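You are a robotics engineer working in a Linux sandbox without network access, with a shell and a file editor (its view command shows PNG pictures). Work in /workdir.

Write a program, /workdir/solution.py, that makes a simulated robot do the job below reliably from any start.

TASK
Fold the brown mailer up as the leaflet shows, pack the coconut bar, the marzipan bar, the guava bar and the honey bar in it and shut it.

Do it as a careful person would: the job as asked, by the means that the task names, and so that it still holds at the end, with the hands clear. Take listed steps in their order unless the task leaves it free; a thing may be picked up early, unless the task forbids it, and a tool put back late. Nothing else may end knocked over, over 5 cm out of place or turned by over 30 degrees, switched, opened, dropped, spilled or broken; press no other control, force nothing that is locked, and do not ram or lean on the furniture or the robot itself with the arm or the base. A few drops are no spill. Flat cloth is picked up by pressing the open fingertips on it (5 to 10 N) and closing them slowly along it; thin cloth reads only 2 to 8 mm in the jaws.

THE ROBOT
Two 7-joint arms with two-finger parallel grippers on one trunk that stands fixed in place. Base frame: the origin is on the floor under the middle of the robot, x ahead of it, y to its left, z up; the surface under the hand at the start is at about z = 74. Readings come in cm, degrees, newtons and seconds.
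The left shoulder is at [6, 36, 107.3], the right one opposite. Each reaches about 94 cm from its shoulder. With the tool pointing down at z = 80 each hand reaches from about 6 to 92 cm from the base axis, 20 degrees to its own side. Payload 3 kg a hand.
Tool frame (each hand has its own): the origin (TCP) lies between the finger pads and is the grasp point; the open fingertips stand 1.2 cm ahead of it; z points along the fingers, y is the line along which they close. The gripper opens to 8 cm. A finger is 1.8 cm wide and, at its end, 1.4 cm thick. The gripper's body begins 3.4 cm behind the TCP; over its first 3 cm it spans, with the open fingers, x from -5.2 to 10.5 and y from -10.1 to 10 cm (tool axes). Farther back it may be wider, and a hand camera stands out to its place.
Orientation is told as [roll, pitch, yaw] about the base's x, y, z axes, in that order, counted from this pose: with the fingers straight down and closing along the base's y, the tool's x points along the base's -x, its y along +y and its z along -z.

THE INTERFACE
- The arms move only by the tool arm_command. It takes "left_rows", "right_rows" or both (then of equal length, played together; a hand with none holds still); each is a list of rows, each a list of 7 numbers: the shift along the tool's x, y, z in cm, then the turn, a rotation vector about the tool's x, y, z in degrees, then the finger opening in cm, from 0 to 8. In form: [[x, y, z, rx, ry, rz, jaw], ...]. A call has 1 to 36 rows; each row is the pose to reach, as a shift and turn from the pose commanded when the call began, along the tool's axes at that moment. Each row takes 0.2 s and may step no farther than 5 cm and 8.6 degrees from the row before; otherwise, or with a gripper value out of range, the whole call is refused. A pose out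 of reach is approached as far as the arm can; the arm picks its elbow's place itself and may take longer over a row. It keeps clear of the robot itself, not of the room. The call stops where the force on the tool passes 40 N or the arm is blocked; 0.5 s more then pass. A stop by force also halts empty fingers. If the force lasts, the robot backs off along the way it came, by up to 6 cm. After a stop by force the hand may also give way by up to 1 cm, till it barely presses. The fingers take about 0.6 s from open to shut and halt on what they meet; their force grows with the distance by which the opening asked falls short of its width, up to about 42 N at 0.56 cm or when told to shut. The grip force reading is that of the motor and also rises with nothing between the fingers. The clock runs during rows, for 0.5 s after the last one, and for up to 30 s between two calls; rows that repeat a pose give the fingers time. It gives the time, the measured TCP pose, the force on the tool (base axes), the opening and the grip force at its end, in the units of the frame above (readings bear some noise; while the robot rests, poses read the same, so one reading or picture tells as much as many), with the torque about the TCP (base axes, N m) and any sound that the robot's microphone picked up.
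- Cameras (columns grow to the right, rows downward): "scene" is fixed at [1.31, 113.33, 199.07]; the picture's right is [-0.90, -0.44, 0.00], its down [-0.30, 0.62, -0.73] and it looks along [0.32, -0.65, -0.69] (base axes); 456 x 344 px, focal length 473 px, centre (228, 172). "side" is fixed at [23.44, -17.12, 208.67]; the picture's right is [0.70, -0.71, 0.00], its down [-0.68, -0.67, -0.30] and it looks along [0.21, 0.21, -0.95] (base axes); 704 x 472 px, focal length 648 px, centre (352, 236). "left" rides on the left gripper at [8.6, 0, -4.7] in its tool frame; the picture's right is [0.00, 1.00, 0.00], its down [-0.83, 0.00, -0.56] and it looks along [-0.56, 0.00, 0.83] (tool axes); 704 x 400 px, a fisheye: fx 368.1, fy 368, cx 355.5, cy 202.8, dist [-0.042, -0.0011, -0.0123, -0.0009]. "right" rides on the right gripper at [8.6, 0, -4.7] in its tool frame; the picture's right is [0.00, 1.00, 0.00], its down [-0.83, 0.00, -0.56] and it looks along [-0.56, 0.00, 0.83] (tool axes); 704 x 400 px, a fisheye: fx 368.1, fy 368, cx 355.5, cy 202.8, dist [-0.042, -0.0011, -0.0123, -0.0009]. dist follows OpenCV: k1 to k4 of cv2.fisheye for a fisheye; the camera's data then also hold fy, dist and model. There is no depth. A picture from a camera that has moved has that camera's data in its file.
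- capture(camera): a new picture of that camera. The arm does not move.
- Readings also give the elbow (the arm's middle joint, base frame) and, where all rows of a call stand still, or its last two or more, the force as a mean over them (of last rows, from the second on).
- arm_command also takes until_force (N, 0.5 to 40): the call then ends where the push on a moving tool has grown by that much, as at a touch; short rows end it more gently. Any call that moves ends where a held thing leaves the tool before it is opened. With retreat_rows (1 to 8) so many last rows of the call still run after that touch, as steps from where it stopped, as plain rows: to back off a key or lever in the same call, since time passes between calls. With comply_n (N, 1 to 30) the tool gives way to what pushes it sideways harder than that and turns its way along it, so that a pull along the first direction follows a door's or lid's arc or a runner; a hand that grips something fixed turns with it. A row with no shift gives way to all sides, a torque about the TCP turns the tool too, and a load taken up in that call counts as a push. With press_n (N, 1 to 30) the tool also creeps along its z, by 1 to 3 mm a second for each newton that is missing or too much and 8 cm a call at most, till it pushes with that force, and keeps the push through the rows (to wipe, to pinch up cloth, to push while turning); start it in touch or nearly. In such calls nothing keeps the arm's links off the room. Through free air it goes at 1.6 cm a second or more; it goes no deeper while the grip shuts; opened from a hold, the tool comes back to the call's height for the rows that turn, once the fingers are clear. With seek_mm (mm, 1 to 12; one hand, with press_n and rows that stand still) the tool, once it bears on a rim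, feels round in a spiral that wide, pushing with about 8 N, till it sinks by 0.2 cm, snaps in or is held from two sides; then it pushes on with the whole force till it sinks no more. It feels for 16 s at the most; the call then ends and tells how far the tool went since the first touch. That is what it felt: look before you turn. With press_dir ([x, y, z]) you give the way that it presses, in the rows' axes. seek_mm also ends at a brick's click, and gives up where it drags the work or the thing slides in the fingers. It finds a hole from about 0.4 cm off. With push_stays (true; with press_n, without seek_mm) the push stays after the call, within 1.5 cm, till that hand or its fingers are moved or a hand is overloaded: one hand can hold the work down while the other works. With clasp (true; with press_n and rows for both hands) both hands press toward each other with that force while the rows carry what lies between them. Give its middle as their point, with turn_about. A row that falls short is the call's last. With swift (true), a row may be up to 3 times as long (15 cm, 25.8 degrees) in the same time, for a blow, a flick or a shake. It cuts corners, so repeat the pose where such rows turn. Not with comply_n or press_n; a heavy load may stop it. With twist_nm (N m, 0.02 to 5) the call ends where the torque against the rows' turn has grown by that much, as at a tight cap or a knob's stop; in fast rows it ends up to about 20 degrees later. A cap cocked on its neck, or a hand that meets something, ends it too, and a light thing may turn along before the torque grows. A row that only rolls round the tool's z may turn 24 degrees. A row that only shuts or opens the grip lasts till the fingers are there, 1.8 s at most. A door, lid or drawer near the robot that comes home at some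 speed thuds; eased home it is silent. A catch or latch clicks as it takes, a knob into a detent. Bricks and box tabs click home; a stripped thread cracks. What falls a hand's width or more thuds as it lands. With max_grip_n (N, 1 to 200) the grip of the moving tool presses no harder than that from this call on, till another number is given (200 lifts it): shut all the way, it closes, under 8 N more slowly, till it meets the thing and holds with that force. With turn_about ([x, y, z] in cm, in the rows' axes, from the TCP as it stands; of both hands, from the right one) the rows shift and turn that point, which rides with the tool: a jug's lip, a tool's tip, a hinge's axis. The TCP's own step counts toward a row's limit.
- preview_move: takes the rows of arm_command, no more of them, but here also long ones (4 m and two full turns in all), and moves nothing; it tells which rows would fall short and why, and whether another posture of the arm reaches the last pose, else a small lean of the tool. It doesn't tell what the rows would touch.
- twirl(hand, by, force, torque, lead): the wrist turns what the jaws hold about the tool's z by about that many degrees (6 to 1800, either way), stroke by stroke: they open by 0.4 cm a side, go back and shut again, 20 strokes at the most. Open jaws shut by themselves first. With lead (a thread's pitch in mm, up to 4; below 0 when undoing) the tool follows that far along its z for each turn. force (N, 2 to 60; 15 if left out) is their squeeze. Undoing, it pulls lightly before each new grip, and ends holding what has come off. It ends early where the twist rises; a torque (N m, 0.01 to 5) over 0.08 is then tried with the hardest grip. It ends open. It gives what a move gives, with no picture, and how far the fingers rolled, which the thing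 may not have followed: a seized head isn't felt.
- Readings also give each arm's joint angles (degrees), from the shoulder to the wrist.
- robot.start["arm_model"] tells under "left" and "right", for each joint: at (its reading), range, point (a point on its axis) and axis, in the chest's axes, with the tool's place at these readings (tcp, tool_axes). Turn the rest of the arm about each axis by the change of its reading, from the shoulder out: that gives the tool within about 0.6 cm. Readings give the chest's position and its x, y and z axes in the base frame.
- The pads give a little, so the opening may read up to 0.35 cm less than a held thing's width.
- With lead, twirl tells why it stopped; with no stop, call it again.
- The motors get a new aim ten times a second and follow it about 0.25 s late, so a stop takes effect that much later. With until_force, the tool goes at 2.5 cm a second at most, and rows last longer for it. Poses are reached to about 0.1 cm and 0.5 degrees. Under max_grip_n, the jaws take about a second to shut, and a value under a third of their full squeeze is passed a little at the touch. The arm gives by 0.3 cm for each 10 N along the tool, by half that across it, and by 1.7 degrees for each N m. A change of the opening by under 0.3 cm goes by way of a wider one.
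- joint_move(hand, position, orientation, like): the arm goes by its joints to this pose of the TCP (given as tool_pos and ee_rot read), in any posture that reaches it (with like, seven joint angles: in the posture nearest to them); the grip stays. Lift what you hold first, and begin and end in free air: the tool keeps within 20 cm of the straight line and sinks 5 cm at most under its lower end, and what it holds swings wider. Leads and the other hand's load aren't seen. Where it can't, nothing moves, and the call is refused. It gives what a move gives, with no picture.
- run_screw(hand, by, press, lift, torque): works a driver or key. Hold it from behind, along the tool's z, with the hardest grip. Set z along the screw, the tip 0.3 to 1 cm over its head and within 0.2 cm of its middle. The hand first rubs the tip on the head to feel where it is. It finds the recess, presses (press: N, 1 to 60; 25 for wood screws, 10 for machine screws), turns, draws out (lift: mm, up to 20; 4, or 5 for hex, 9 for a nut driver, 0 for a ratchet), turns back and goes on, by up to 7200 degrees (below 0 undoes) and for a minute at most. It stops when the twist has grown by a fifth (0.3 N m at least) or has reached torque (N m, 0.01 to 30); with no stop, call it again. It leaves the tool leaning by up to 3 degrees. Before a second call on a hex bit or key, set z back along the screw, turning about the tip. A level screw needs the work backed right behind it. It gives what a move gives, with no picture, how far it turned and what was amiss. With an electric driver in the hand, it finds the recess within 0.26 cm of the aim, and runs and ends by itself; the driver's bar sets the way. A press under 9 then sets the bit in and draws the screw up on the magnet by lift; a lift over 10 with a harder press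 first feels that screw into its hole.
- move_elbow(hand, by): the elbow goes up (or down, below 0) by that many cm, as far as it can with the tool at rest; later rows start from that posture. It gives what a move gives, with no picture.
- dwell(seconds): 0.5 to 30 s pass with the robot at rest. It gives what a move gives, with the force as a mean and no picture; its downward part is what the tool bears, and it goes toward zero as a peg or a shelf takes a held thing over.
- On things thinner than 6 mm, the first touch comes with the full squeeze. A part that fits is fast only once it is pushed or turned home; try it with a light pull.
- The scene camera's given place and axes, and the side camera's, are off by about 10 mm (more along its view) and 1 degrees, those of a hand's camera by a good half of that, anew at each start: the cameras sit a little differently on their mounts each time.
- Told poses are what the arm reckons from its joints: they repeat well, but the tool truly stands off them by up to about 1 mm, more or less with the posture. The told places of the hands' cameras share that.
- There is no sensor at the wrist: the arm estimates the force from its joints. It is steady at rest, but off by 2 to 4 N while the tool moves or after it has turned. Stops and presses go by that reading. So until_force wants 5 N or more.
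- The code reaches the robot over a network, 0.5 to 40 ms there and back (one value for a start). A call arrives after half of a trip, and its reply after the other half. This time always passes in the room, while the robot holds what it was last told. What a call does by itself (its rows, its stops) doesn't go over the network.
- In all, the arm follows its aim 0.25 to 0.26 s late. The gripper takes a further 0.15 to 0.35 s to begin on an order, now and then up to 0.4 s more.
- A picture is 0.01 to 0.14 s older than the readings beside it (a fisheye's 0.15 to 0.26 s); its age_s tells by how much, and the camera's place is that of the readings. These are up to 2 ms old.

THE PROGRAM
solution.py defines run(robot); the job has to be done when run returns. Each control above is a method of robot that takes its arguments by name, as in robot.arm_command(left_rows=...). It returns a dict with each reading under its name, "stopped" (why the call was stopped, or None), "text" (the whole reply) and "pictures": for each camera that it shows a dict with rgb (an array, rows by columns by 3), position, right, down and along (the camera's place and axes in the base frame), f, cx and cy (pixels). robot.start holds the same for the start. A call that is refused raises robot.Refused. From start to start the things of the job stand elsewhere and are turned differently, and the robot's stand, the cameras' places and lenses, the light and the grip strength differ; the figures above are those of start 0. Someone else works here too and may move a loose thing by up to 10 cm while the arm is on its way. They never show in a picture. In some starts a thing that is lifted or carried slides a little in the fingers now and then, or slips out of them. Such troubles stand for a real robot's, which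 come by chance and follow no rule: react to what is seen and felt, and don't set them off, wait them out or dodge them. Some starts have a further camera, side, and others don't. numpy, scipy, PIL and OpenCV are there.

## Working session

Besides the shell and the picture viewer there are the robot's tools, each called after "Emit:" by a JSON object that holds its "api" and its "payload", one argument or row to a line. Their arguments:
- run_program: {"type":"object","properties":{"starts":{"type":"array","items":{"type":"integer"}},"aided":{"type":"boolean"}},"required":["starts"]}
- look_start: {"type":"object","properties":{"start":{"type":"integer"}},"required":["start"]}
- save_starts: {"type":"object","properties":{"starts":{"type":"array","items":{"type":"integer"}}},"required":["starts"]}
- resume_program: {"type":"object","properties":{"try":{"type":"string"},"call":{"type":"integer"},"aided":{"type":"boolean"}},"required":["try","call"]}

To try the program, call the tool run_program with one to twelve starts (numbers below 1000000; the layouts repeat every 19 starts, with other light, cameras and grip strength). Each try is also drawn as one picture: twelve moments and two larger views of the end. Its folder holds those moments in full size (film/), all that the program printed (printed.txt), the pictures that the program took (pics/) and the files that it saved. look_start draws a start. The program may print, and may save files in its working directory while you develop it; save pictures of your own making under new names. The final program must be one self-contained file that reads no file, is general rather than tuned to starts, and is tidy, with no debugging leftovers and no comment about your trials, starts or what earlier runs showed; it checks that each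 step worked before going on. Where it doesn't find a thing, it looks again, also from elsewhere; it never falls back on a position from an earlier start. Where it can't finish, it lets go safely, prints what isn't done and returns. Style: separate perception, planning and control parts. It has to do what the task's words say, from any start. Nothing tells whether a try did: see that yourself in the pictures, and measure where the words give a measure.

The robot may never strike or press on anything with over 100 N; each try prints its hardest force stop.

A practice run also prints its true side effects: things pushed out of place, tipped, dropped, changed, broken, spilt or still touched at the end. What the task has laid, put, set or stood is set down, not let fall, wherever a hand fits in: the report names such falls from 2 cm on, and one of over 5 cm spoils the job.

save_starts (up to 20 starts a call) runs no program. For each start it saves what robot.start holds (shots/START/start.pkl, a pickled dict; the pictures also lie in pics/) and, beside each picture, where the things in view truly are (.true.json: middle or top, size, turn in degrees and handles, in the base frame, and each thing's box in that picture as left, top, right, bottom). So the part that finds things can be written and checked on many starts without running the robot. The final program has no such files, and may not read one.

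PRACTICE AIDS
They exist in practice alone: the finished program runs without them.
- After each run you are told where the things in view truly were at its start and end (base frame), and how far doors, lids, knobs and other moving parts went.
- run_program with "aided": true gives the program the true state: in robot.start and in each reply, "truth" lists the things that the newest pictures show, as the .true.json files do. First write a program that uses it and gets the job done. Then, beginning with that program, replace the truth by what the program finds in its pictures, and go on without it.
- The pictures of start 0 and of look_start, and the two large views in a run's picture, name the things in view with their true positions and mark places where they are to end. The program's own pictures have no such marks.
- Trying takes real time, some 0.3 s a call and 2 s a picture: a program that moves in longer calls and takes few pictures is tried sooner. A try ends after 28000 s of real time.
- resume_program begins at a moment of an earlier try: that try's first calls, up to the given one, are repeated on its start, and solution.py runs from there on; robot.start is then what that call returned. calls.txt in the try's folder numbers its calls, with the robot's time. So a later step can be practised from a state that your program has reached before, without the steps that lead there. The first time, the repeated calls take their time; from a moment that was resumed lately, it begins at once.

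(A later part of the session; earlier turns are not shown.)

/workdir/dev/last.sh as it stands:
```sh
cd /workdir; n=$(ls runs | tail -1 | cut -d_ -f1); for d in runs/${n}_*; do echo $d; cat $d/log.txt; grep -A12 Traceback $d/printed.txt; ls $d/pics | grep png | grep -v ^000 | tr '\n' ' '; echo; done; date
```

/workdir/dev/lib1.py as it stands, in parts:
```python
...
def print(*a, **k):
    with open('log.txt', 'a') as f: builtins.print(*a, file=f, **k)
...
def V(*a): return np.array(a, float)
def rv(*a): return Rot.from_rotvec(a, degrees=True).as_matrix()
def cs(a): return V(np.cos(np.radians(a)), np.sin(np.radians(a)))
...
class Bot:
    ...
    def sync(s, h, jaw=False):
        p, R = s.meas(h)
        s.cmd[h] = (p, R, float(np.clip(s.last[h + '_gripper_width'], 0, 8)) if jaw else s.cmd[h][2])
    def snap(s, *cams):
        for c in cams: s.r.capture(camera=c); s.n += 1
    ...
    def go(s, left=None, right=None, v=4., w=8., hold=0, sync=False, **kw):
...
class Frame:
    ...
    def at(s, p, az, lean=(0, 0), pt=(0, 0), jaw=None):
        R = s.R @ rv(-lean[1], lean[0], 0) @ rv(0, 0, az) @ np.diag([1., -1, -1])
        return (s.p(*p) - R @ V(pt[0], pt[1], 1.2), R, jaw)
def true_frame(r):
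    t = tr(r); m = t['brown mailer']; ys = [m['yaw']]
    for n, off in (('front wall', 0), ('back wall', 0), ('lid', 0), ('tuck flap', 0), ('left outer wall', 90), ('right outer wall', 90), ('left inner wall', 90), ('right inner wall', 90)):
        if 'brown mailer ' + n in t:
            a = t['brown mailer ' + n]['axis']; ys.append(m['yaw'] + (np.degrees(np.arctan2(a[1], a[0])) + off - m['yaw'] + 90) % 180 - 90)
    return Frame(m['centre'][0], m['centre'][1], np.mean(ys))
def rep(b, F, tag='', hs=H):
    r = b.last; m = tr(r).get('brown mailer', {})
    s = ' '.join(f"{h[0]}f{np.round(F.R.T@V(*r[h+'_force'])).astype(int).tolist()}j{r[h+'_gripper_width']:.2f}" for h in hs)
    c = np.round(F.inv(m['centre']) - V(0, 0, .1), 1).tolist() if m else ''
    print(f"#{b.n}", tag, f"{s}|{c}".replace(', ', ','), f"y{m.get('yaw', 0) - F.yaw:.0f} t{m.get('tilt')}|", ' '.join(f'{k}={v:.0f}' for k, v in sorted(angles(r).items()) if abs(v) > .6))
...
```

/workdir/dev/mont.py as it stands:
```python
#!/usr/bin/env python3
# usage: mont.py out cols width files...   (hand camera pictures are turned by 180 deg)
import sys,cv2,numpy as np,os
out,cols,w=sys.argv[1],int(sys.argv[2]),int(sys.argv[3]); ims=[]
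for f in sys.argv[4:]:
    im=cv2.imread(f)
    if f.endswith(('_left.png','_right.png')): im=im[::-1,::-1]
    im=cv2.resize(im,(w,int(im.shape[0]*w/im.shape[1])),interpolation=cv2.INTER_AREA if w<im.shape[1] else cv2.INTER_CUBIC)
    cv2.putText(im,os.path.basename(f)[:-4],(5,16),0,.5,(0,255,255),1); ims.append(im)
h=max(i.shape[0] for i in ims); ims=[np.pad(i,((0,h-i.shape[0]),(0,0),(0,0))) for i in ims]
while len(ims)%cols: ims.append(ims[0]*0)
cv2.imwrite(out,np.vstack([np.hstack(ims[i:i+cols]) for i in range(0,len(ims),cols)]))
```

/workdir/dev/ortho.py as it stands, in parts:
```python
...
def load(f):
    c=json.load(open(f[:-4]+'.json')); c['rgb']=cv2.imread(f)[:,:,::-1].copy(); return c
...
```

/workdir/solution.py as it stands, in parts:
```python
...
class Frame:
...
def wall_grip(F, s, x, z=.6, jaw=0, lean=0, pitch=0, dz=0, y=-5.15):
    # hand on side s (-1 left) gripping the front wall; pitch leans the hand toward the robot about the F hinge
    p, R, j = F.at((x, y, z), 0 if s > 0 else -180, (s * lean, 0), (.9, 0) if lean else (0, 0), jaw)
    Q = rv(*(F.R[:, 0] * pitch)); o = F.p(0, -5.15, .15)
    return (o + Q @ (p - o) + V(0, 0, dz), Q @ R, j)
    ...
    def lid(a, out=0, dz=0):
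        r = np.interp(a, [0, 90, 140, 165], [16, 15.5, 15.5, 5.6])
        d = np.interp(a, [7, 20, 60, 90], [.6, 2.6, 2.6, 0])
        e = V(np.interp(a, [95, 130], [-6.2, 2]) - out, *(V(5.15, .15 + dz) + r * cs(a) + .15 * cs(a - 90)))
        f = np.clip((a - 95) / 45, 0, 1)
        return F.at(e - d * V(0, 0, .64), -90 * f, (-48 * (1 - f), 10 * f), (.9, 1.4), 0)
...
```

Emit:
{"api": "resume_program", "payload": {
  "try": "010_start0",
  "call": 21,
  "aided": true
}}

```text
start 0: the program ran to its end; ended at 87 s after 22 calls; force stops 1, the hardest at 45 N; side effects: parcel lid is still touched; parcel right inner is still touched; picture: runs/014_start0/film.png
truly, at the start (base frame, cm): brown mailer middle [46.9, 6.9, 74.1], turned -70.0 degrees; coconut bar middle [59.1, 29.3, 74.8], turned 174.0 degrees; brown mailer inside top [47.3, 7.1, 74.3], turned -70.0 degrees; marzipan bar middle [47.0, 33.0, 74.8], turned 114.0 degrees; guava bar middle [51.0, -27.0, 74.8], turned 122.0 degrees; honey bar middle [74.7, -16.6, 74.8], turned -131.0 degrees; brown mailer left back ear middle [49.8, 20.5, 74.1], turned to 0.0 degrees (shut 90.0, open 0.0); brown mailer left lid wing middle [57.5, 22.0, 74.1], turned to 0.0 degrees (shut 90.0, open 0.0); brown mailer left inner wall middle [40.7, 23.6, 74.1], turned to 0.0 degrees (shut 90.0, open 0.0); brown mailer left wall top middle [41.6, 21.1, 74.1], turned to 0.0 degrees (shut 90.0, open 0.0); brown mailer left outer wall middle [42.6, 18.5, 74.1], turned to -0.0 degrees (shut 90.0, open 0.0); brown mailer right inner wall middle [53.1, -9.7, 74.1], turned to 0.0 degrees (shut 90.0, open 0.0); brown mailer right wall top middle [52.2, -7.2, 74.1], turned to 0.0 degrees (shut 90.0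, open 0.0); brown mailer left front ear middle [35.8, 15.3, 74.1], turned to -0.0 degrees (shut 90.0, open 0.0); brown mailer back wall middle [54.0, 9.6, 74.1], turned to -0.0 degrees (shut 90.0, open 0.0); brown mailer lid middle [61.0, 12.2, 74.1], turned to -0.0 degrees (shut 90.0, open 0.0)
truly, at the end (base frame, cm): brown mailer middle [46.9, 1.5, 74.1], turned -99.0 degrees; coconut bar middle [59.1, 29.3, 74.8], turned 174.0 degrees; brown mailer inside top [47.3, 1.4, 74.3], turned -99.0 degrees; marzipan bar middle [47.0, 33.0, 74.8], turned 114.0 degrees; guava bar middle [51.0, -27.0, 74.8], turned 122.0 degrees; honey bar middle [74.7, -16.6, 74.8], turned -131.0 degrees; brown mailer right inner wall middle [44.2, -16.1, 74.1], turned to 0.2 degrees (shut 90.0, open 0.0); brown mailer right wall top middle [44.6, -13.5, 74.2], turned to -0.3 degrees (shut 90.0, open 0.0); brown mailer lid middle [43.3, 2.0, 77.6], turned to 31.5 degrees (shut 90.0, open 0.0); brown mailer right outer wall middle [45.0, -10.7, 74.2], turned to 0.0 degrees (shut 90.0, open 0.0); brown mailer front wall middle [40.2, 2.5, 75.9], turned to 47.4 degrees (shut 90.0, open 0.0); brown mailer right back ear middle [48.7, -10.6, 76.0], turned to -13.0 degrees (shut 90.0, open 0.0); brown mailer back wall middle [50.1, 1.0, 75.6], turned to 142.6 degrees (shut 90.0, open 0.0); brown mailer right lid wing middle [41.5, -8.3, 77.7], turned to 0.1 degrees (shut 90.0, open 0.0); brown mailer right front ear middle [38.5, -9.1, 75.9], turned to 0.1 degrees (shut 90.0, open 0.0); brown mailer tuck flap middle [36.3, 3.1, 78.4], turned to 0.1 degrees (shut 90.0, open 0.0)
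truly, parts that move: brown mailer left back ear turns from 90 (shut) to 0 (open) degrees: 0 at the start, 0 to 0.3 on the way, 0.3 at the end; brown mailer left lid wing turns from 90 (shut) to 0 (open) degrees: 0 at the start, 0 to 58 on the way, 29.5 at the end; brown mailer left inner wall turns from 90 (shut) to 0 (open) degrees: 0 at the start, 0 to 0 on the way, 0 at the end; brown mailer left wall top turns from 90 (shut) to 0 (open) degrees: 0 at the start, 0 to 0 on the way, 0 at the end; brown mailer left outer wall turns from 90 (shut) to 0 (open) degrees: -0 at the start, -0 to 0.4 on the way, 0.1 at the end; brown mailer right inner wall turns from 90 (shut) to 0 (open) degrees: 0 at the start, 0 to 2.3 on the way, 0.2 at the end; brown mailer right wall top turns from 90 (shut) to 0 (open) degrees: 0 at the start, -0.4 to 1.6 on the way, -0.3 at the end; brown mailer left front ear turns from 90 (shut) to 0 (open) degrees: -0 at the start, -0 to -0 on the way, 0 at the end
```

```bash
sh /workdir/dev/last.sh
```

```text
runs/014_start0
#3 grip lf[1,0,0]j0.00 rf[1,0,4]j0.35|[-0.1,0.1,-0.0] y0 t0| F=86
#4 lifted lf[0,1,0]j0.00 rf[0,-1,-1]j0.26|[0.0,0.0,11.0] y0 t13| F=33
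#7 under lf[-1,2,-2]j0.00 rf[5,1,2]j0.26|[0.1,-0.0,11.1] y-1 t10| F=35 L=1 lw=2
#9 down lf[-2,1,-4]j0.00 rf[5,3,10]j0.29|[0.2,-0.0,1.7] y-2 t18| B=6 F=107 L=1 lw=13 ro=2
#10 40 lf[-1,3,-6]j0.00 rf[6,0,10]j0.26|[-0.0,-0.5,2.5] y-1 t27| B=15 F=115 L=5 lw=58 rfe=-1 ro=2
#11 88 lf[-2,6,-5]j0.00 rf[5,-2,10]j0.26|[-0.0,-0.5,2.2] y0 t23| B=53 F=111 L=16 lw=48 rfe=-1 ro=2
#13 rel lf[-1,4,0]j0.00 rf[2,2,9]j0.26|[0.1,0.1,-0.0] y-1 t0| B=27 F=89 L=5 lw=20 ro=1
#15 let go lf[1,2,-2]j0.00 rf[2,0,1]j7.94|[0.1,-0.3,0.1] y-2 t0| B=26 F=63 L=4 lw=24 ro=1
#18 90 lf[3,5,-3]j0.00 rf[3,-3,21]j5.54|[0.1,-0.2,0.9] y-0 t3| L=11 lw=30 ri=2 ro=-1 rt=2
  !! 19 ['left hand out of reach, approached as far as the arm can: row 18 (row 18: the arm would meet the other arm; short by 0.3 cm and 2.0 degrees)']
#19 140 lf[1,1,0]j0.00 rf[3,-1,21]j5.54|[0.0,-0.2,0.1] y-0 t0| B=133 F=61 L=8 rbe=-1
  !! 20 ['stopped in row 13 (left hand): the force on the tool passed its limit at 45 N (the readings are from after the stop); the commanded pose is now the me']
HALT
038_left.png 045_left.png 057_left.png 058_right.png 
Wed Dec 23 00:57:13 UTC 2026
```

```bash
cd /workdir && ls runs/014_start0/film && python dev/mont.py v/a.png 3 456 runs/014_start0/film/{08,09,10,11}_* runs/014_start0/pics/057_left.png runs/014_start0/pics/058_right.png; tail -5 runs/014_start0/calls.txt | cut -c1-300
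```

```text
00_37s.png
01_44s.png
02_44s.png
03_49s.png
04_56s.png
05_62s.png
06_62s.png
07_68s.png
08_75s.png
09_84s.png
10_84s.png
11_87s.png
39 79.6 s arm_command
40 83.7 s arm_command
41 86.8 s arm_command
42 86.8 s capture
43 86.8 s capture
```

View /workdir/v/a.png

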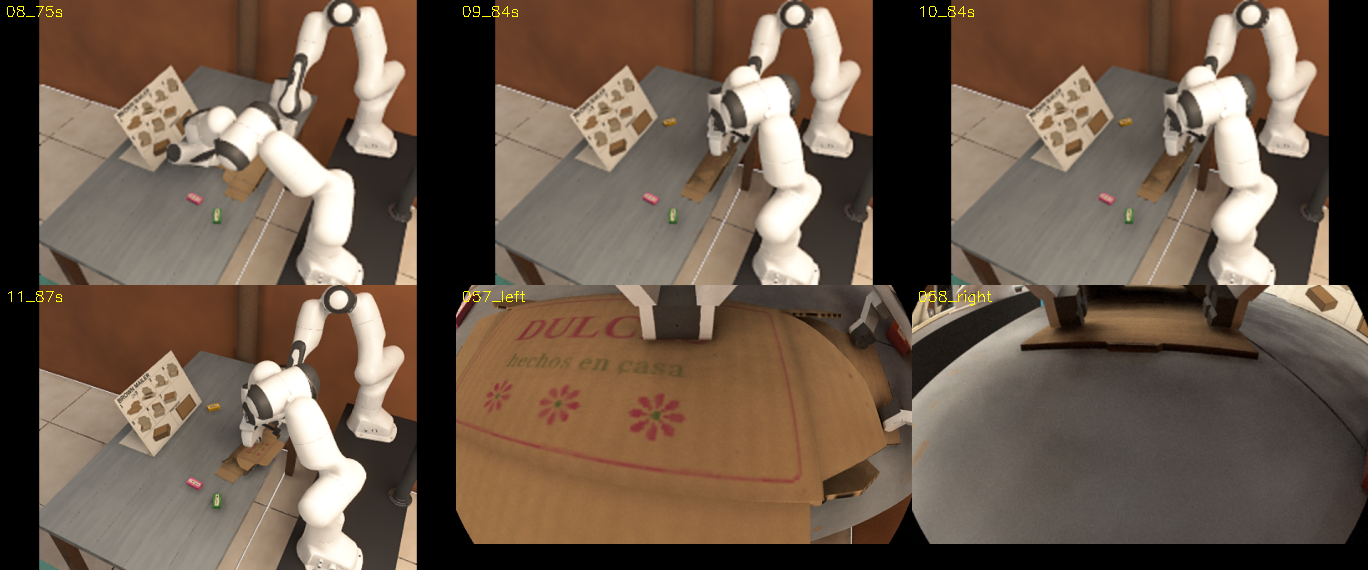

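```bash
cd /workdir
cat > dev/m.py <<'E'
def main(robot):
    b = Bot(robot); F = Frame(48, 0, -90, 84)
    def rows(h, path):
        p0, Q, _ = b.cmd[h]
        return [[*map(float, Q.T @ (p - p0)), *map(float, Rot.from_matrix(Q.T @ R).as_rotvec(degrees=True)), float(j)] for p, R, j in path]
    first = 1
    for azl, azr, ll, lr, dy, dz, jaw in [(-180,0,0,0,0,0,0),(-180,0,0,0,0,0,8),(-180,0,15,15,0,0,0),(-180,0,30,30,0,0,0),(-180,0,45,45,0,0,0),(-180,0,30,0,0,0,0),(-90,-90,0,0,0,0,0),(-90,-90,0,0,5,0,0),(-90,-90,0,0,10,0,0),(-90,-90,20,20,0,0,0),
            (-180,-90,0,0,0,0,0),(-180,-90,0,0,5,0,0),(-180,-90,0,0,10,0,0),(-180,-90,0,0,15,0,0),(-180,-90,15,0,5,0,0),(-180,-90,30,0,5,0,0),(-180,-90,30,0,5,3,0),(-180,-90,30,0,5,-3,0),(-180,-90,30,20,5,0,0),(-180,-90,22,0,0,10,0),(-180,-90,22,0,-5,10,0),(-180,-90,0,0,0,10,0),(-180,-90,0,0,0,20,0),(-90,0,0,22,5,-10,0),(-90,0,0,0,0,0,0)]:
        D = np.arange(36, 0, -1.)
        L = [F.at((-d / 2, 0, 0), azl, (-ll, 0), jaw=jaw) for d in D]; R = [F.at((d / 2, dy, dz), azr, (lr, 0), jaw=jaw) for d in D]
        r = robot.preview_move(left_rows=rows('left', L), right_rows=rows('right', R))
        if first: print(r['text'][:700]); first = 0
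        import re
        m = [int(x) for x in re.findall(r'rows? (\d+)', r['text'])]
        print((azl, azr, ll, lr, dy, dz, jaw), 'first bad d', 37 - min(m) if m else None, 'other arm' in r['text'])
E
cat dev/lib1.py dev/m.py > solution.py
```

```text
(no output)
```

Emit:
{"api": "resume_program", "payload": {
  "try": "010_start0",
  "call": 21
}}

```text
start 0: the program ran to its end; ended at 42 s after 25 calls; force stops 0; side effects: none; picture: runs/015_start0/film.png
truly, at the start (base frame, cm): brown mailer middle [46.9, 6.9, 74.1], turned -70.0 degrees; coconut bar middle [59.1, 29.3, 74.8], turned 174.0 degrees; brown mailer inside top [47.3, 7.1, 74.3], turned -70.0 degrees; marzipan bar middle [47.0, 33.0, 74.8], turned 114.0 degrees; guava bar middle [51.0, -27.0, 74.8], turned 122.0 degrees; honey bar middle [74.7, -16.6, 74.8], turned -131.0 degrees; brown mailer left back ear middle [49.8, 20.5, 74.1], turned to 0.0 degrees (shut 90.0, open 0.0); brown mailer left lid wing middle [57.5, 22.0, 74.1], turned to 0.0 degrees (shut 90.0, open 0.0); brown mailer left inner wall middle [40.7, 23.6, 74.1], turned to 0.0 degrees (shut 90.0, open 0.0); brown mailer left wall top middle [41.6, 21.1, 74.1], turned to 0.0 degrees (shut 90.0, open 0.0); brown mailer left outer wall middle [42.6, 18.5, 74.1], turned to -0.0 degrees (shut 90.0, open 0.0); brown mailer right inner wall middle [53.1, -9.7, 74.1], turned to 0.0 degrees (shut 90.0, open 0.0); brown mailer right wall top middle [52.2, -7.2, 74.1], turned to 0.0 degrees (shut 90.0, open 0.0); brown mailer left front ear middle [35.8, 15.3, 74.1], turned to -0.0 degrees (shut 90.0, open 0.0); brown mailer back wall middle [54.0, 9.6, 74.1], turned to -0.0 degrees (shut 90.0, open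 0.0); brown mailer lid middle [61.0, 12.2, 74.1], turned to -0.0 degrees (shut 90.0, open 0.0)
truly, at the end (base frame, cm): brown mailer middle [42.3, 2.3, 74.2], turned -88.0 degrees; coconut bar middle [59.1, 29.3, 74.8], turned 174.0 degrees; brown mailer inside top [42.7, 2.3, 74.3], turned -88.0 degrees; marzipan bar middle [47.0, 33.0, 74.8], turned 114.0 degrees; guava bar middle [51.0, -27.0, 74.8], turned 122.0 degrees; honey bar middle [74.7, -16.6, 74.8], turned -131.0 degrees; brown mailer left front ear middle [35.3, 13.8, 76.0], turned to 0.0 degrees (shut 90.0, open 0.0); brown mailer right inner wall middle [42.9, -15.5, 74.2], turned to 0.0 degrees (shut 90.0, open 0.0); brown mailer right wall top middle [42.8, -12.8, 74.2], turned to 0.0 degrees (shut 90.0, open 0.0); brown mailer left inner wall middle [41.8, 20.1, 74.2], turned to 0.0 degrees (shut 90.0, open 0.0); brown mailer left wall top middle [41.8, 17.4, 74.2], turned to 0.0 degrees (shut 90.0, open 0.0); brown mailer right outer wall middle [42.7, -10.0, 74.2], turned to 0.0 degrees (shut 90.0, open 0.0); brown mailer right back ear middle [50.1, -9.2, 74.2], turned to 0.1 degrees (shut 90.0, open 0.0); brown mailer left outer wall middle [41.9, 14.6, 74.2], turned to 0.4 degrees (shut 90.0, open 0.0); brown mailer right front ear middle [36.0, -9.6, 76.0], turned to 0.1 degrees (shut 90.0, open 0.0); brown mailer right lid wing middle [57.8, -7.7, 74.2], turned to 0.1 degrees (shut 90.0, open 0.0)
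truly, parts that move: brown mailer left back ear turns from 90 (shut) to 0 (open) degrees: 0 at the start, 0 to 0 on the way, 0 at the end; brown mailer left lid wing turns from 90 (shut) to 0 (open) degrees: 0 at the start, 0 to 0 on the way, 0 at the end; brown mailer left inner wall turns from 90 (shut) to 0 (open) degrees: 0 at the start, 0 to 0 on the way, 0 at the end; brown mailer left wall top turns from 90 (shut) to 0 (open) degrees: 0 at the start, 0 to 0 on the way, 0 at the end; brown mailer left outer wall turns from 90 (shut) to 0 (open) degrees: -0 at the start, -0 to 0.4 on the way, 0.4 at the end; brown mailer right inner wall turns from 90 (shut) to 0 (open) degrees: 0 at the start, 0 to 0 on the way, 0 at the end; brown mailer right wall top turns from 90 (shut) to 0 (open) degrees: 0 at the start, 0 to 0 on the way, 0 at the end; brown mailer left front ear turns from 90 (shut) to 0 (open) degrees: -0 at the start, -0 to -0 on the way, 0 at the end
```

```bash
sh /workdir/dev/last.sh
```

```text
runs/015_start0
every row is in reach
(-180, 0, 0, 0, 0, 0, 0) first bad d None False
(-180, 0, 0, 0, 0, 0, 8) first bad d None False
(-180, 0, 15, 15, 0, 0, 0) first bad d None False
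(-180, 0, 30, 30, 0, 0, 0) first bad d None False
(-180, 0, 45, 45, 0, 0, 0) first bad d None False
(-180, 0, 30, 0, 0, 0, 0) first bad d None False
(-90, -90, 0, 0, 0, 0, 0) first bad d None False
(-90, -90, 0, 0, 5, 0, 0) first bad d None False
(-90, -90, 0, 0, 10, 0, 0) first bad d 11 True
(-90, -90, 20, 20, 0, 0, 0) first bad d None False
(-180, -90, 0, 0, 0, 0, 0) first bad d 9 True
(-180, -90, 0, 0, 5, 0, 0) first bad d None False
(-180, -90, 0, 0, 10, 0, 0) first bad d 11 True
(-180, -90, 0, 0, 15, 0, 0) first bad d 11 True
(-180, -90, 15, 0, 5, 0, 0) first bad d None False
(-180, -90, 30, 0, 5, 0, 0) first bad d None False
(-180, -90, 30, 0, 5, 3, 0) first bad d None False
(-180, -90, 30, 0, 5, -3, 0) first bad d None False
(-180, -90, 30, 20, 5, 0, 0) first bad d None False
(-180, -90, 22, 0, 0, 10, 0) first bad d 8 True
(-180, -90, 22, 0, -5, 10, 0) first bad d None False
(-180, -90, 0, 0, 0, 10, 0) first bad d None False
(-180, -90, 0, 0, 0, 20, 0) first bad d 14 True
(-90, 0, 0, 22, 5, -10, 0) first bad d 13 True
(-90, 0, 0, 0, 0, 0, 0) first bad d None False

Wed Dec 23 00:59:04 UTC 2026ls: cannot access 'runs/015_start0/pics': No such file or directory
```

```bash
cd /workdir && cat > dev/m.py <<'E'
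def main(robot):
    import re
    b = Bot(robot); F = Frame(48, 6, -90, 88)
    def rows(h, path):
        p0, Q, _ = b.cmd[h]
        return [[*map(float, Q.T @ (p - p0)), *map(float, Rot.from_matrix(Q.T @ R).as_rotvec(degrees=True)), float(j)] for p, R, j in path]
    out = []; rng = np.random.default_rng(0)
    for azl, ll in [(-180, (0, 0)), (-180, (-30, 0)), (-90, (0, 0)), (-90, (0, -30))]:
        b.go(left=F.at((0, 0, 0), azl, ll, jaw=0), right=F.at((36, 0, 4), -45, jaw=0), sync=True)
        cf = [(0, (0, 0), 0, 0), (0, (30, 0), 0, 0), (-90, (0, 0), 0, 0), (-90, (0, 0), 5, 0), (-90, (0, 0), 10, 0), (-90, (20, 0), 5, 0)]
        cf += [(rng.uniform(-100, 90), tuple(rng.uniform([0, -30], [40, 30])), rng.uniform(-12, 12), rng.uniform(-8, 10)) for _ in range(24)]
        for i, (azr, lr, dy, dz) in enumerate(cf):
            D = np.arange(34, -2, -1.)
            R = [F.at((d, dy, dz), azr, lr, jaw=0) for d in D]
            r = robot.preview_move(right_rows=rows('right', R))
            m = [int(x) for x in re.findall(r'rows? (\d+)', r['text'])]
            d = 35 - min(m) if m else None
            if i < 6: print((azl, ll, azr, lr, dy, dz), d, 'other arm' in r['text'])
            out.append((azl, ll, azr, lr, dy, dz, d, r['text'], b.last['left_joint angles']))
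    pickle.dump(out, open('probe.pkl', 'wb'))
E
cat dev/lib1.py dev/m.py > solution.py
```

```text
(no output)
```

Emit:
{"api": "resume_program", "payload": {
  "try": "010_start0",
  "call": 21
}}

```text
start 0: the program ran to its end; ended at 56 s after 124 calls; force stops 0; side effects: none; picture: runs/016_start0/film.png
truly, at the start (base frame, cm): brown mailer middle [46.9, 6.9, 74.1], turned -70.0 degrees; coconut bar middle [59.1, 29.3, 74.8], turned 174.0 degrees; brown mailer inside top [47.3, 7.1, 74.3], turned -70.0 degrees; marzipan bar middle [47.0, 33.0, 74.8], turned 114.0 degrees; guava bar middle [51.0, -27.0, 74.8], turned 122.0 degrees; honey bar middle [74.7, -16.6, 74.8], turned -131.0 degrees; brown mailer left back ear middle [49.8, 20.5, 74.1], turned to 0.0 degrees (shut 90.0, open 0.0); brown mailer left lid wing middle [57.5, 22.0, 74.1], turned to 0.0 degrees (shut 90.0, open 0.0); brown mailer left inner wall middle [40.7, 23.6, 74.1], turned to 0.0 degrees (shut 90.0, open 0.0); brown mailer left wall top middle [41.6, 21.1, 74.1], turned to 0.0 degrees (shut 90.0, open 0.0); brown mailer left outer wall middle [42.6, 18.5, 74.1], turned to -0.0 degrees (shut 90.0, open 0.0); brown mailer right inner wall middle [53.1, -9.7, 74.1], turned to 0.0 degrees (shut 90.0, open 0.0); brown mailer right wall top middle [52.2, -7.2, 74.1], turned to 0.0 degrees (shut 90.0, open 0.0); brown mailer left front ear middle [35.8, 15.3, 74.1], turned to -0.0 degrees (shut 90.0, open 0.0); brown mailer back wall middle [54.0, 9.6, 74.1], turned to -0.0 degrees (shut 90.0, open 0.0); brown mailer lid middle [61.0, 12.2, 74.1], turned to -0.0 degrees (shut 90.0, open 0.0)
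truly, at the end (base frame, cm): brown mailer middle [42.3, 2.3, 74.2], turned -88.0 degrees; coconut bar middle [59.1, 29.3, 74.8], turned 174.0 degrees; brown mailer inside top [42.7, 2.3, 74.3], turned -88.0 degrees; marzipan bar middle [47.0, 33.0, 74.8], turned 114.0 degrees; guava bar middle [51.0, -27.0, 74.8], turned 122.0 degrees; honey bar middle [74.7, -16.6, 74.8], turned -131.0 degrees; brown mailer back wall middle [49.9, 2.5, 74.2], turned to 0.2 degrees (shut 90.0, open 0.0); brown mailer left back ear middle [49.4, 14.2, 74.2], turned to 0.3 degrees (shut 90.0, open 0.0); brown mailer left outer wall middle [41.9, 14.6, 74.2], turned to 0.4 degrees (shut 90.0, open 0.0); brown mailer front wall middle [35.6, 2.1, 76.0], turned to 50.1 degrees (shut 90.0, open 0.0); brown mailer lid middle [57.3, 2.7, 74.2], turned to -0.1 degrees (shut 90.0, open 0.0); brown mailer left lid wing middle [57.1, 13.2, 74.2], turned to 0.1 degrees (shut 90.0, open 0.0); brown mailer left front ear middle [35.3, 13.8, 76.0], turned to 0.0 degrees (shut 90.0, open 0.0); brown mailer left wall top middle [41.8, 17.4, 74.2], turned to 0.0 degrees (shut 90.0, open 0.0); brown mailer left inner wall middle [41.8, 20.1, 74.2], turned to 0.0 degrees (shut 90.0, open 0.0); brown mailer right back ear middle [50.1, -9.2, 74.2], turned to 0.1 degrees (shut 90.0, open 0.0)
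truly, parts that move: brown mailer left back ear turns from 90 (shut) to 0 (open) degrees: 0 at the start, 0 to 0.3 on the way, 0.3 at the end; brown mailer left lid wing turns from 90 (shut) to 0 (open) degrees: 0 at the start, 0 to 0.1 on the way, 0.1 at the end; brown mailer left inner wall turns from 90 (shut) to 0 (open) degrees: 0 at the start, 0 to 0 on the way, 0 at the end; brown mailer left wall top turns from 90 (shut) to 0 (open) degrees: 0 at the start, 0 to 0 on the way, 0 at the end; brown mailer left outer wall turns from 90 (shut) to 0 (open) degrees: -0 at the start, -0 to 0.4 on the way, 0.4 at the end; brown mailer right inner wall turns from 90 (shut) to 0 (open) degrees: 0 at the start, 0 to 0 on the way, 0 at the end; brown mailer right wall top turns from 90 (shut) to 0 (open) degrees: 0 at the start, 0 to 0 on the way, 0 at the end; brown mailer left front ear turns from 90 (shut) to 0 (open) degrees: -0 at the start, -0 to -0 on the way, 0 at the end
```

```bash
sh /workdir/dev/last.sh
```

```text
runs/016_start0
(-180, (0, 0), 0, (0, 0), 0, 0) 10 True
(-180, (0, 0), 0, (30, 0), 0, 0) 0 True
(-180, (0, 0), -90, (0, 0), 0, 0) 9 True
(-180, (0, 0), -90, (0, 0), 5, 0) 8 True
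(-180, (0, 0), -90, (0, 0), 10, 0) 5 True
(-180, (0, 0), -90, (20, 0), 5, 0) 1 True
(-180, (-30, 0), 0, (0, 0), 0, 0) 2 True
(-180, (-30, 0), 0, (30, 0), 0, 0) None False
(-180, (-30, 0), -90, (0, 0), 0, 0) 2 True
(-180, (-30, 0), -90, (0, 0), 5, 0) 0 True
(-180, (-30, 0), -90, (0, 0), 10, 0) None False
(-180, (-30, 0), -90, (20, 0), 5, 0) None False
(-90, (0, 0), 0, (0, 0), 0, 0) 9 True
(-90, (0, 0), 0, (30, 0), 0, 0) 0 True
(-90, (0, 0), -90, (0, 0), 0, 0) 10 True
(-90, (0, 0), -90, (0, 0), 5, 0) 7 True
(-90, (0, 0), -90, (0, 0), 10, 0) 5 True
(-90, (0, 0), -90, (20, 0), 5, 0) 1 True
(-90, (0, -30), 0, (0, 0), 0, 0) 3 True
(-90, (0, -30), 0, (30, 0), 0, 0) None False
(-90, (0, -30), -90, (0, 0), 0, 0) 3 True
(-90, (0, -30), -90, (0, 0), 5, 0) None False
(-90, (0, -30), -90, (0, 0), 10, 0) None False
(-90, (0, -30), -90, (20, 0), 5, 0) None False

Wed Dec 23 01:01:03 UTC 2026ls: cannot access 'runs/016_start0/pics': No such file or directory
```

```bash
cd /workdir
python - <<'E'
s=open('dev/lib1.py').read()
s=s.replace("""j{r[h+'_gripper_width']:.2f}\"""","""j{r[h+'_gripper_width']:.2f}e{r[h+'_elbow'][1]:.0f}\"""")
s+='''def wall_grip(F, s, x, z=.6, jaw=0, lean=0, pitch=0, dz=0, y=-5.15, dy=0):
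    p, R, j = F.at((x, y, z), 0 if s > 0 else -180, (s * lean, 0), (0, 0), jaw)
    Q = rv(*(F.R[:, 0] * pitch)); o = F.p(0, -5.15, .15)
    return (o + Q @ (p - o) + F.R @ V(0, dy, dz), Q @ R, j)
'''
open('dev/lib1.py','w').write(s)
E
cat > dev/s2.py <<'E'
def back1(b):
    F = true_frame(b.last)
    g = lambda **k: wall_grip(F, -1, -3, **k)
    hold = lambda z: F.at((3, 15.5, z), 90, (0, 22), (.9, 0), 4)
    b.go(right=F.at((16, 12, 12), 90, jaw=4), left=[F.at((-10, -8, 14), -180, jaw=8), g(z=7, y=-7.2, jaw=8)], sync=True)
    b.go(left=g(y=-7.2, jaw=8), v=1.5, hold=1)
    b.go(left=[g(y=-7.2, jaw=3), g()], v=.5, hold=5); rep(b, F, 'grip')
    b.go(right=[hold(4), hold(1.5)], sync=True); b.go(right=hold(-.6), v=.4, hold=1)
    def arc(a):
        r = 10.3 - min(a, 20) / 20 * .25
        return g(dy=10.3 - r * cs(a)[0], dz=r * cs(a)[1], pitch=-a * .35)
    for A in ([5, 10, 20], [30, 40, 50], [60, 70, 78]):
        b.go(left=[arc(a) for a in A], v=1); rep(b, F, A[-1])
    b.go(left=[arc(a) for a in (70, 60, 50, 40)], v=2); rep(b, F, 'rel')
    b.go(right=[hold(2), F.at((16, 18, 6), 90, (0, 22)), F.at((28, 4, 12), 0)]); rep(b, F, 'off')
    b.go(left=[arc(a) for a in (30, 20, 10, 3)], v=2); b.go(left=g(), v=.3); rep(b, F, 'down')
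    b.go(left=g(jaw=8), hold=5); b.go(left=[g(z=1, y=-7.2, jaw=8), g(z=9, y=-7.2, jaw=8)], v=2, sync=True); rep(b, F, 'let go')
def back2(b):
    F = true_frame(b.last)
    def lid(a, out=0):
        t = np.interp(a, [60, 150], [30, 12]); d = np.interp(a, [60, 90], [2.2, 0])
        e = V(5.15, .15) + (18.9 - 2.2 + d) * cs(a) + .15 * cs(a - 90) + (out - d) * cs(90 - t)
        return F.at((3, *e), -90, (0, t), (.9, 0), 4)
    hold = lambda z: F.at((18.3, 0, z), 0, (22, 0), (.9, 0), 5.5)
    b.go(left=[F.at((-4, -2, 20), -135), F.at((0, 20, 20), -90, (0, 20)), lid(24, 5)], right=[hold(9), hold(1.5)], sync=True); b.go(right=hold(-.55), v=.4, hold=1)
    for A in ([24, 32, 40, 50, 60, 70, 80, 90], [100, 110, 120, 130, 140], [150, 160, 165], [170], [174], [177]):
        b.go(left=[lid(a) for a in A], v=2 if A[0] < 150 else .7); rep(b, F, A[-1])
    b.go(left=[lid(a) for a in (165, 150, 140, 130, 120, 110, 100, 90, 80, 70)], v=3); rep(b, F, 'rel')
    b.go(left=[lid(70, 8), F.at((-24, 5, 24), -135)], right=[hold(6), F.at((24, 0, 16), 0)], sync=True); b.snap('side'); b.go(left=(None,)); rep(b, F, 'end')
E
cat > dev/m.py <<'E'
def main(robot):
    b = Bot(robot)
    back1(b); back2(b)
E
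cat dev/lib1.py dev/s2.py dev/m.py > solution.py
```

```text
(no output)
```

Emit:
{"api": "resume_program", "payload": {
  "try": "010_start0",
  "call": 21,
  "aided": true
}}

```text
start 0: the program ran to its end; ended at 91 s after 26 calls; force stops 0; side effects: none; picture: runs/017_start0/film.png
truly, at the start (base frame, cm): brown mailer middle [46.9, 6.9, 74.1], turned -70.0 degrees; coconut bar middle [59.1, 29.3, 74.8], turned 174.0 degrees; brown mailer inside top [47.3, 7.1, 74.3], turned -70.0 degrees; marzipan bar middle [47.0, 33.0, 74.8], turned 114.0 degrees; guava bar middle [51.0, -27.0, 74.8], turned 122.0 degrees; honey bar middle [74.7, -16.6, 74.8], turned -131.0 degrees; brown mailer left back ear middle [49.8, 20.5, 74.1], turned to 0.0 degrees (shut 90.0, open 0.0); brown mailer left lid wing middle [57.5, 22.0, 74.1], turned to 0.0 degrees (shut 90.0, open 0.0); brown mailer left inner wall middle [40.7, 23.6, 74.1], turned to 0.0 degrees (shut 90.0, open 0.0); brown mailer left wall top middle [41.6, 21.1, 74.1], turned to 0.0 degrees (shut 90.0, open 0.0); brown mailer left outer wall middle [42.6, 18.5, 74.1], turned to -0.0 degrees (shut 90.0, open 0.0); brown mailer right inner wall middle [53.1, -9.7, 74.1], turned to 0.0 degrees (shut 90.0, open 0.0); brown mailer right wall top middle [52.2, -7.2, 74.1], turned to 0.0 degrees (shut 90.0, open 0.0); brown mailer left front ear middle [35.8, 15.3, 74.1], turned to -0.0 degrees (shut 90.0, open 0.0); brown mailer back wall middle [54.0, 9.6, 74.1], turned to -0.0 degrees (shut 90.0, open 0.0); brown mailer lid middle [61.0, 12.2, 74.1], turned to -0.0 degrees (shut 90.0, open 0.0)
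truly, at the end (base frame, cm): brown mailer middle [43.1, 2.3, 74.8], turned -88.0 degrees; coconut bar middle [59.1, 29.3, 74.8], turned 174.0 degrees; brown mailer inside top [43.5, 2.3, 74.9], turned -88.0 degrees; marzipan bar middle [47.0, 33.0, 74.8], turned 114.0 degrees; guava bar middle [51.0, -27.0, 74.8], turned 122.0 degrees; honey bar middle [74.7, -16.6, 74.8], turned -131.0 degrees; brown mailer right inner wall middle [43.7, -15.5, 74.8], turned to 0.1 degrees (shut 90.0, open 0.0); brown mailer right wall top middle [43.6, -12.8, 74.8], turned to -0.1 degrees (shut 90.0, open 0.0); brown mailer right front ear middle [37.2, -9.7, 77.5], turned to 0.1 degrees (shut 90.0, open 0.0); brown mailer right outer wall middle [43.5, -10.0, 74.8], turned to -0.0 degrees (shut 90.0, open 0.0); brown mailer right back ear middle [50.9, -9.1, 74.2], turned to 0.1 degrees (shut 90.0, open 0.0); brown mailer left inner wall middle [42.4, 20.0, 74.9], turned to 0.0 degrees (shut 90.0, open 0.0); brown mailer right lid wing middle [58.6, -7.6, 74.2], turned to 0.4 degrees (shut 90.0, open 0.0); brown mailer left wall top middle [42.5, 17.3, 74.9], turned to 0.0 degrees (shut 90.0, open 0.0); brown mailer left front ear middle [36.3, 13.7, 77.5], turned to 0.0 degrees (shut 90.0, open 0.0); brown mailer left outer wall middle [42.6, 14.6, 74.9], turned to 0.3 degrees (shut 90.0, open 0.0)
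truly, parts that move: brown mailer left back ear turns from 90 (shut) to 0 (open) degrees: 0 at the start, 0 to 0.3 on the way, 0.3 at the end; brown mailer left lid wing turns from 90 (shut) to 0 (open) degrees: 0 at the start, 0 to 0.2 on the way, 0.2 at the end; brown mailer left inner wall turns from 90 (shut) to 0 (open) degrees: 0 at the start, 0 to 0 on the way, 0 at the end; brown mailer left wall top turns from 90 (shut) to 0 (open) degrees: 0 at the start, 0 to 0 on the way, 0 at the end; brown mailer left outer wall turns from 90 (shut) to 0 (open) degrees: -0 at the start, -0 to 0.4 on the way, 0.3 at the end; brown mailer right inner wall turns from 90 (shut) to 0 (open) degrees: 0 at the start, 0 to 0.2 on the way, 0.1 at the end; brown mailer right wall top turns from 90 (shut) to 0 (open) degrees: 0 at the start, -0.1 to 0 on the way, -0.1 at the end; brown mailer left front ear turns from 90 (shut) to 0 (open) degrees: -0 at the start, -0 to -0 on the way, 0 at the end
```

```bash
sh /workdir/dev/last.sh
```

```text
runs/017_start0
#3 grip lf[-1,-1,3]j0.37e25 rf[1,3,0]j4.00e-33|[0.1,0.1,-0.0] y0 t0| F=86
#6 20 lf[-3,-4,1]j0.26e29 rf[4,-6,21]j3.98e-27|[0.0,0.5,2.1] y0 t15| B=7 F=82 L=8
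  !! 7 ['left hand out of reach, approached as far as the arm can: row 5 (row 5: the arm would meet the other arm; short by 0.3 cm and 1.0 degrees)']
#7 50 lf[-5,-11,6]j0.26e30 rf[3,0,18]j3.98e-27|[-0.1,1.6,4.0] y-1 t35| B=24 F=71 L=12
  !! 8 ['left hand out of reach, approached as far as the arm can: row 1 (row 1: the arm would meet the other arm; short by 0.8 cm and 1.0 degrees)']
#8 78 lf[-4,-10,6]j0.26e30 rf[3,0,18]j3.98e-27|[-0.1,1.6,4.0] y-1 t35| B=24 F=71 L=11
  !! 9 ['left hand out of reach, approached as far as the arm can: row 1 (row 1: the arm would meet the other arm; short by 1.7 cm and 3.0 degrees)']
#9 rel lf[-4,-9,6]j0.26e30 rf[3,0,18]j3.98e-27|[-0.1,1.6,3.9] y-1 t35| B=25 F=71 L=11
#10 off lf[0,0,2]j0.26e30 rf[3,2,2]j4.00e-34|[0.1,2.5,4.6] y0 t27| B=16 F=78
#12 down lf[0,-1,4]j0.26e25 rf[1,2,0]j4.00e-34|[0.0,0.6,0.1] y0 t0| B=8 F=89
#14 let go lf[1,-1,2]j7.96e29 rf[0,2,1]j4.00e-34|[0.0,0.8,0.7] y0 t8| B=7 F=50
  !! 15 ['left hand out of reach, approached as far as the arm can: row 17 (row 17: the arm is stretched; short by 1.5 cm and 1.0 degrees)']
#17 90 lf[1,1,0]j3.96e27 rf[0,-1,26]j5.50e-34|[-0.0,-0.1,0.1] y-0 t0| B=7 F=50 T=1
  !! 18 ['left hand out of reach, approached as far as the arm can: row 3 (row 3: the arm would meet the other arm; short by 0.7 cm and 0.0 degrees)']
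#18 140 lf[0,0,1]j3.96e27 rf[0,0,26]j5.50e-34|[-0.0,-0.1,0.1] y-0 t0| B=7 F=50
  !! 19 ['left hand out of reach, approached as far as the arm can: row 1 (row 1: the arm would meet the other arm; short by 0.7 cm and 0.0 degrees)']
#19 165 lf[0,0,0]j3.96e27 rf[0,0,26]j5.50e-34|[-0.0,-0.1,0.1] y-0 t0| B=7 F=50
  !! 20 ['left hand out of reach, approached as far as the arm can: row 1 (row 1: the arm would meet the other arm; short by 0.6 cm and 0.0 degrees)']
#20 170 lf[0,0,0]j3.96e27 rf[0,0,26]j5.50e-34|[-0.0,-0.1,0.1] y-0 t0| B=7 F=50
  !! 21 ['left hand out of reach, approached as far as the arm can: row 1 (row 1: the arm would meet the other arm; short by 0.7 cm and 0.0 degrees)']
#21 174 lf[0,0,0]j3.96e27 rf[0,0,26]j5.50e-34|[-0.0,-0.1,0.1] y-0 t0| B=7 F=50
  !! 22 ['left hand out of reach, approached as far as the arm can: row 1 (row 1: the arm would meet the other arm; short by 0.7 cm and 0.0 degrees)']
#22 177 lf[0,0,0]j3.96e27 rf[0,0,26]j5.50e-34|[-0.0,-0.1,0.1] y-0 t0| B=7 F=50
  !! 23 ['left hand out of reach, approached as far as the arm can: row 1 (row 1: the arm would meet the other arm; short by 2.9 cm and 2.0 degrees)']
#23 rel lf[0,0,0]j3.96e27 rf[0,0,26]j5.50e-34|[-0.0,-0.1,0.1] y-0 t0| B=7 F=50
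#26 end lf[0,0,1]j3.96e34 rf[2,0,0]j5.50e-33|[0.0,0.0,0.7] y-0 t8| 
062_side.png 
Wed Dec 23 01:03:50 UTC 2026
```

```bash
cd /workdir && python dev/mont.py v/a.png 3 500 runs/017_start0/film/{03,04,08,09,10}_* runs/017_start0/pics/062_side.png; python - <<'E'
import pickle,numpy as np
o=pickle.load(open('/workdir/runs/016_start0/probe.pkl','rb'))
for x in o:
    if x[6] is not None and x[6]>=11: print(x[0],x[1],round(x[2]),np.round(x[3]),round(x[4]),round(x[5]),x[6],x[7][:150])
E
```

```text
-180 (0, 0) 21 [ 11. -28.] -12 7 34 right hand would fall short: row 1, 2, 3, 4, 5, 6, 7, 8, 9, 10, 27, 28, 29, 30, 31, 32, 33, 34, 35, 36 (row 1: joint 4 at its end (1 is at the shoulde
-180 (0, 0) 55 [ 0. 21.] -11 5 11 right hand would fall short: row 24, 25, 26, 27, 28, 29, 30, 31, 32, 33, 34, 35, 36 (row 24: the arm would meet the other arm; short by 0.9 cm and 0.0
-180 (-30, 0) 74 [  5. -26.] -10 8 34 right hand would fall short: row 1, 2, 3, 4, 23, 28, 29, 30, 31, 32, 33, 34, 35, 36 (row 1: joint 4 at its end (1 is at the shoulder); short by 1.0 cm
-90 (0, 0) -86 [10.  4.] -3 10 13 right hand would fall short: row 22, 23, 24, 25, 26, 27, 28, 29, 30, 31, 32, 33, 34, 35, 36 (row 22: the arm would meet the other arm; short by 0.5 cm
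-90 (0, -30) -92 [ 8. 27.] -8 7 11 right hand would fall short: row 24, 25, 26, 27, 28, 29, 30, 31, 32, 33, 34, 35, 36 (row 24: the arm would meet the other arm; short by 1.0 cm and 0.0
-90 (0, -30) -59 [3. 3.] -7 -7 13 right hand would fall short: row 22, 23, 24, 25, 26, 27, 28, 29, 30, 31, 32, 33, 34, 35, 36 (row 22: the arm would meet the other arm; short by 1.1 cm
```

View /workdir/v/a.png

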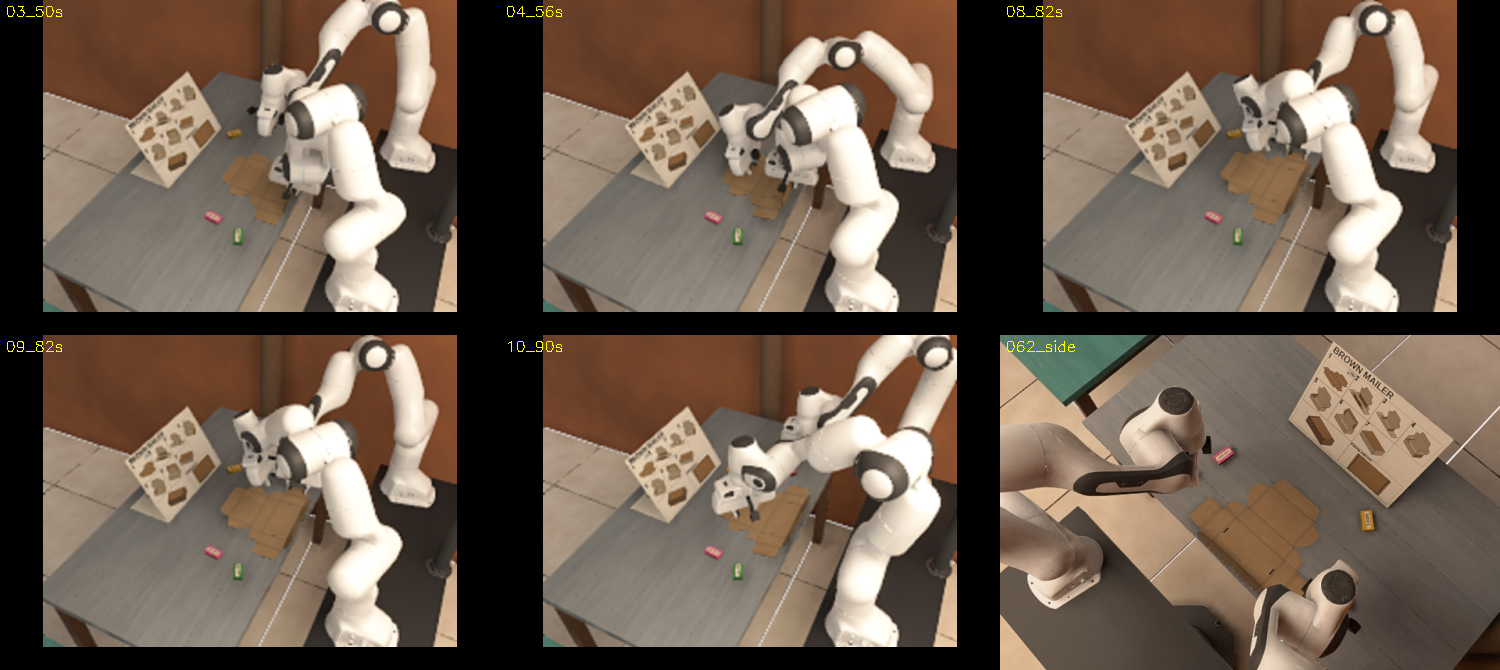

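```bash
cd /workdir && cat > dev/kin.py <<'E'
def fk(model, q):
    T = np.eye(3); t = np.zeros(3); pts = []; ax = []
    for a0, a, p, u in zip(model['at'], q, model['point'], model['axis']):
        p = V(*p); pts.append(T @ p + t); ax.append(T @ V(*u)); Q = rv(*(V(*u) * (a - a0))); t = t + T @ (p - Q @ p); T = T @ Q
    return np.array(pts) + V(0, 0, 107.31), np.array(ax), T @ V(*model['tcp']) + t + V(0, 0, 107.31), T @ np.array(model['tool_axes']).T
E
cat > dev/m.py <<'E'
def main(robot):
    b = Bot(robot); F = Frame(43.1, 2.3, -88)
    def rows(h, path):
        p0, Q, _ = b.cmd[h]
        return [[*map(float, Q.T @ (p - p0)), *map(float, Rot.from_matrix(Q.T @ R).as_rotvec(degrees=True)), float(j)] for p, R, j in path]
    for h in H: print(h, b.last[h+'_tool_pos'], b.last[h+'_ee_rot'], b.last[h+'_joint angles'])
    p,R,j=b.cmd['left']
    for d in ((-1,0,0),(0,-1,0),(0,0,-1),(0,0,1),(1,0,0),(0,1,0)):
        print(d, robot.preview_move(left_rows=rows('left',[(p+V(*d)*i,R,j) for i in range(1,9)]))['text'][:200])
    b.snap('side','scene')
E
cat dev/lib1.py dev/m.py > solution.py
```

```text
(no output)
```

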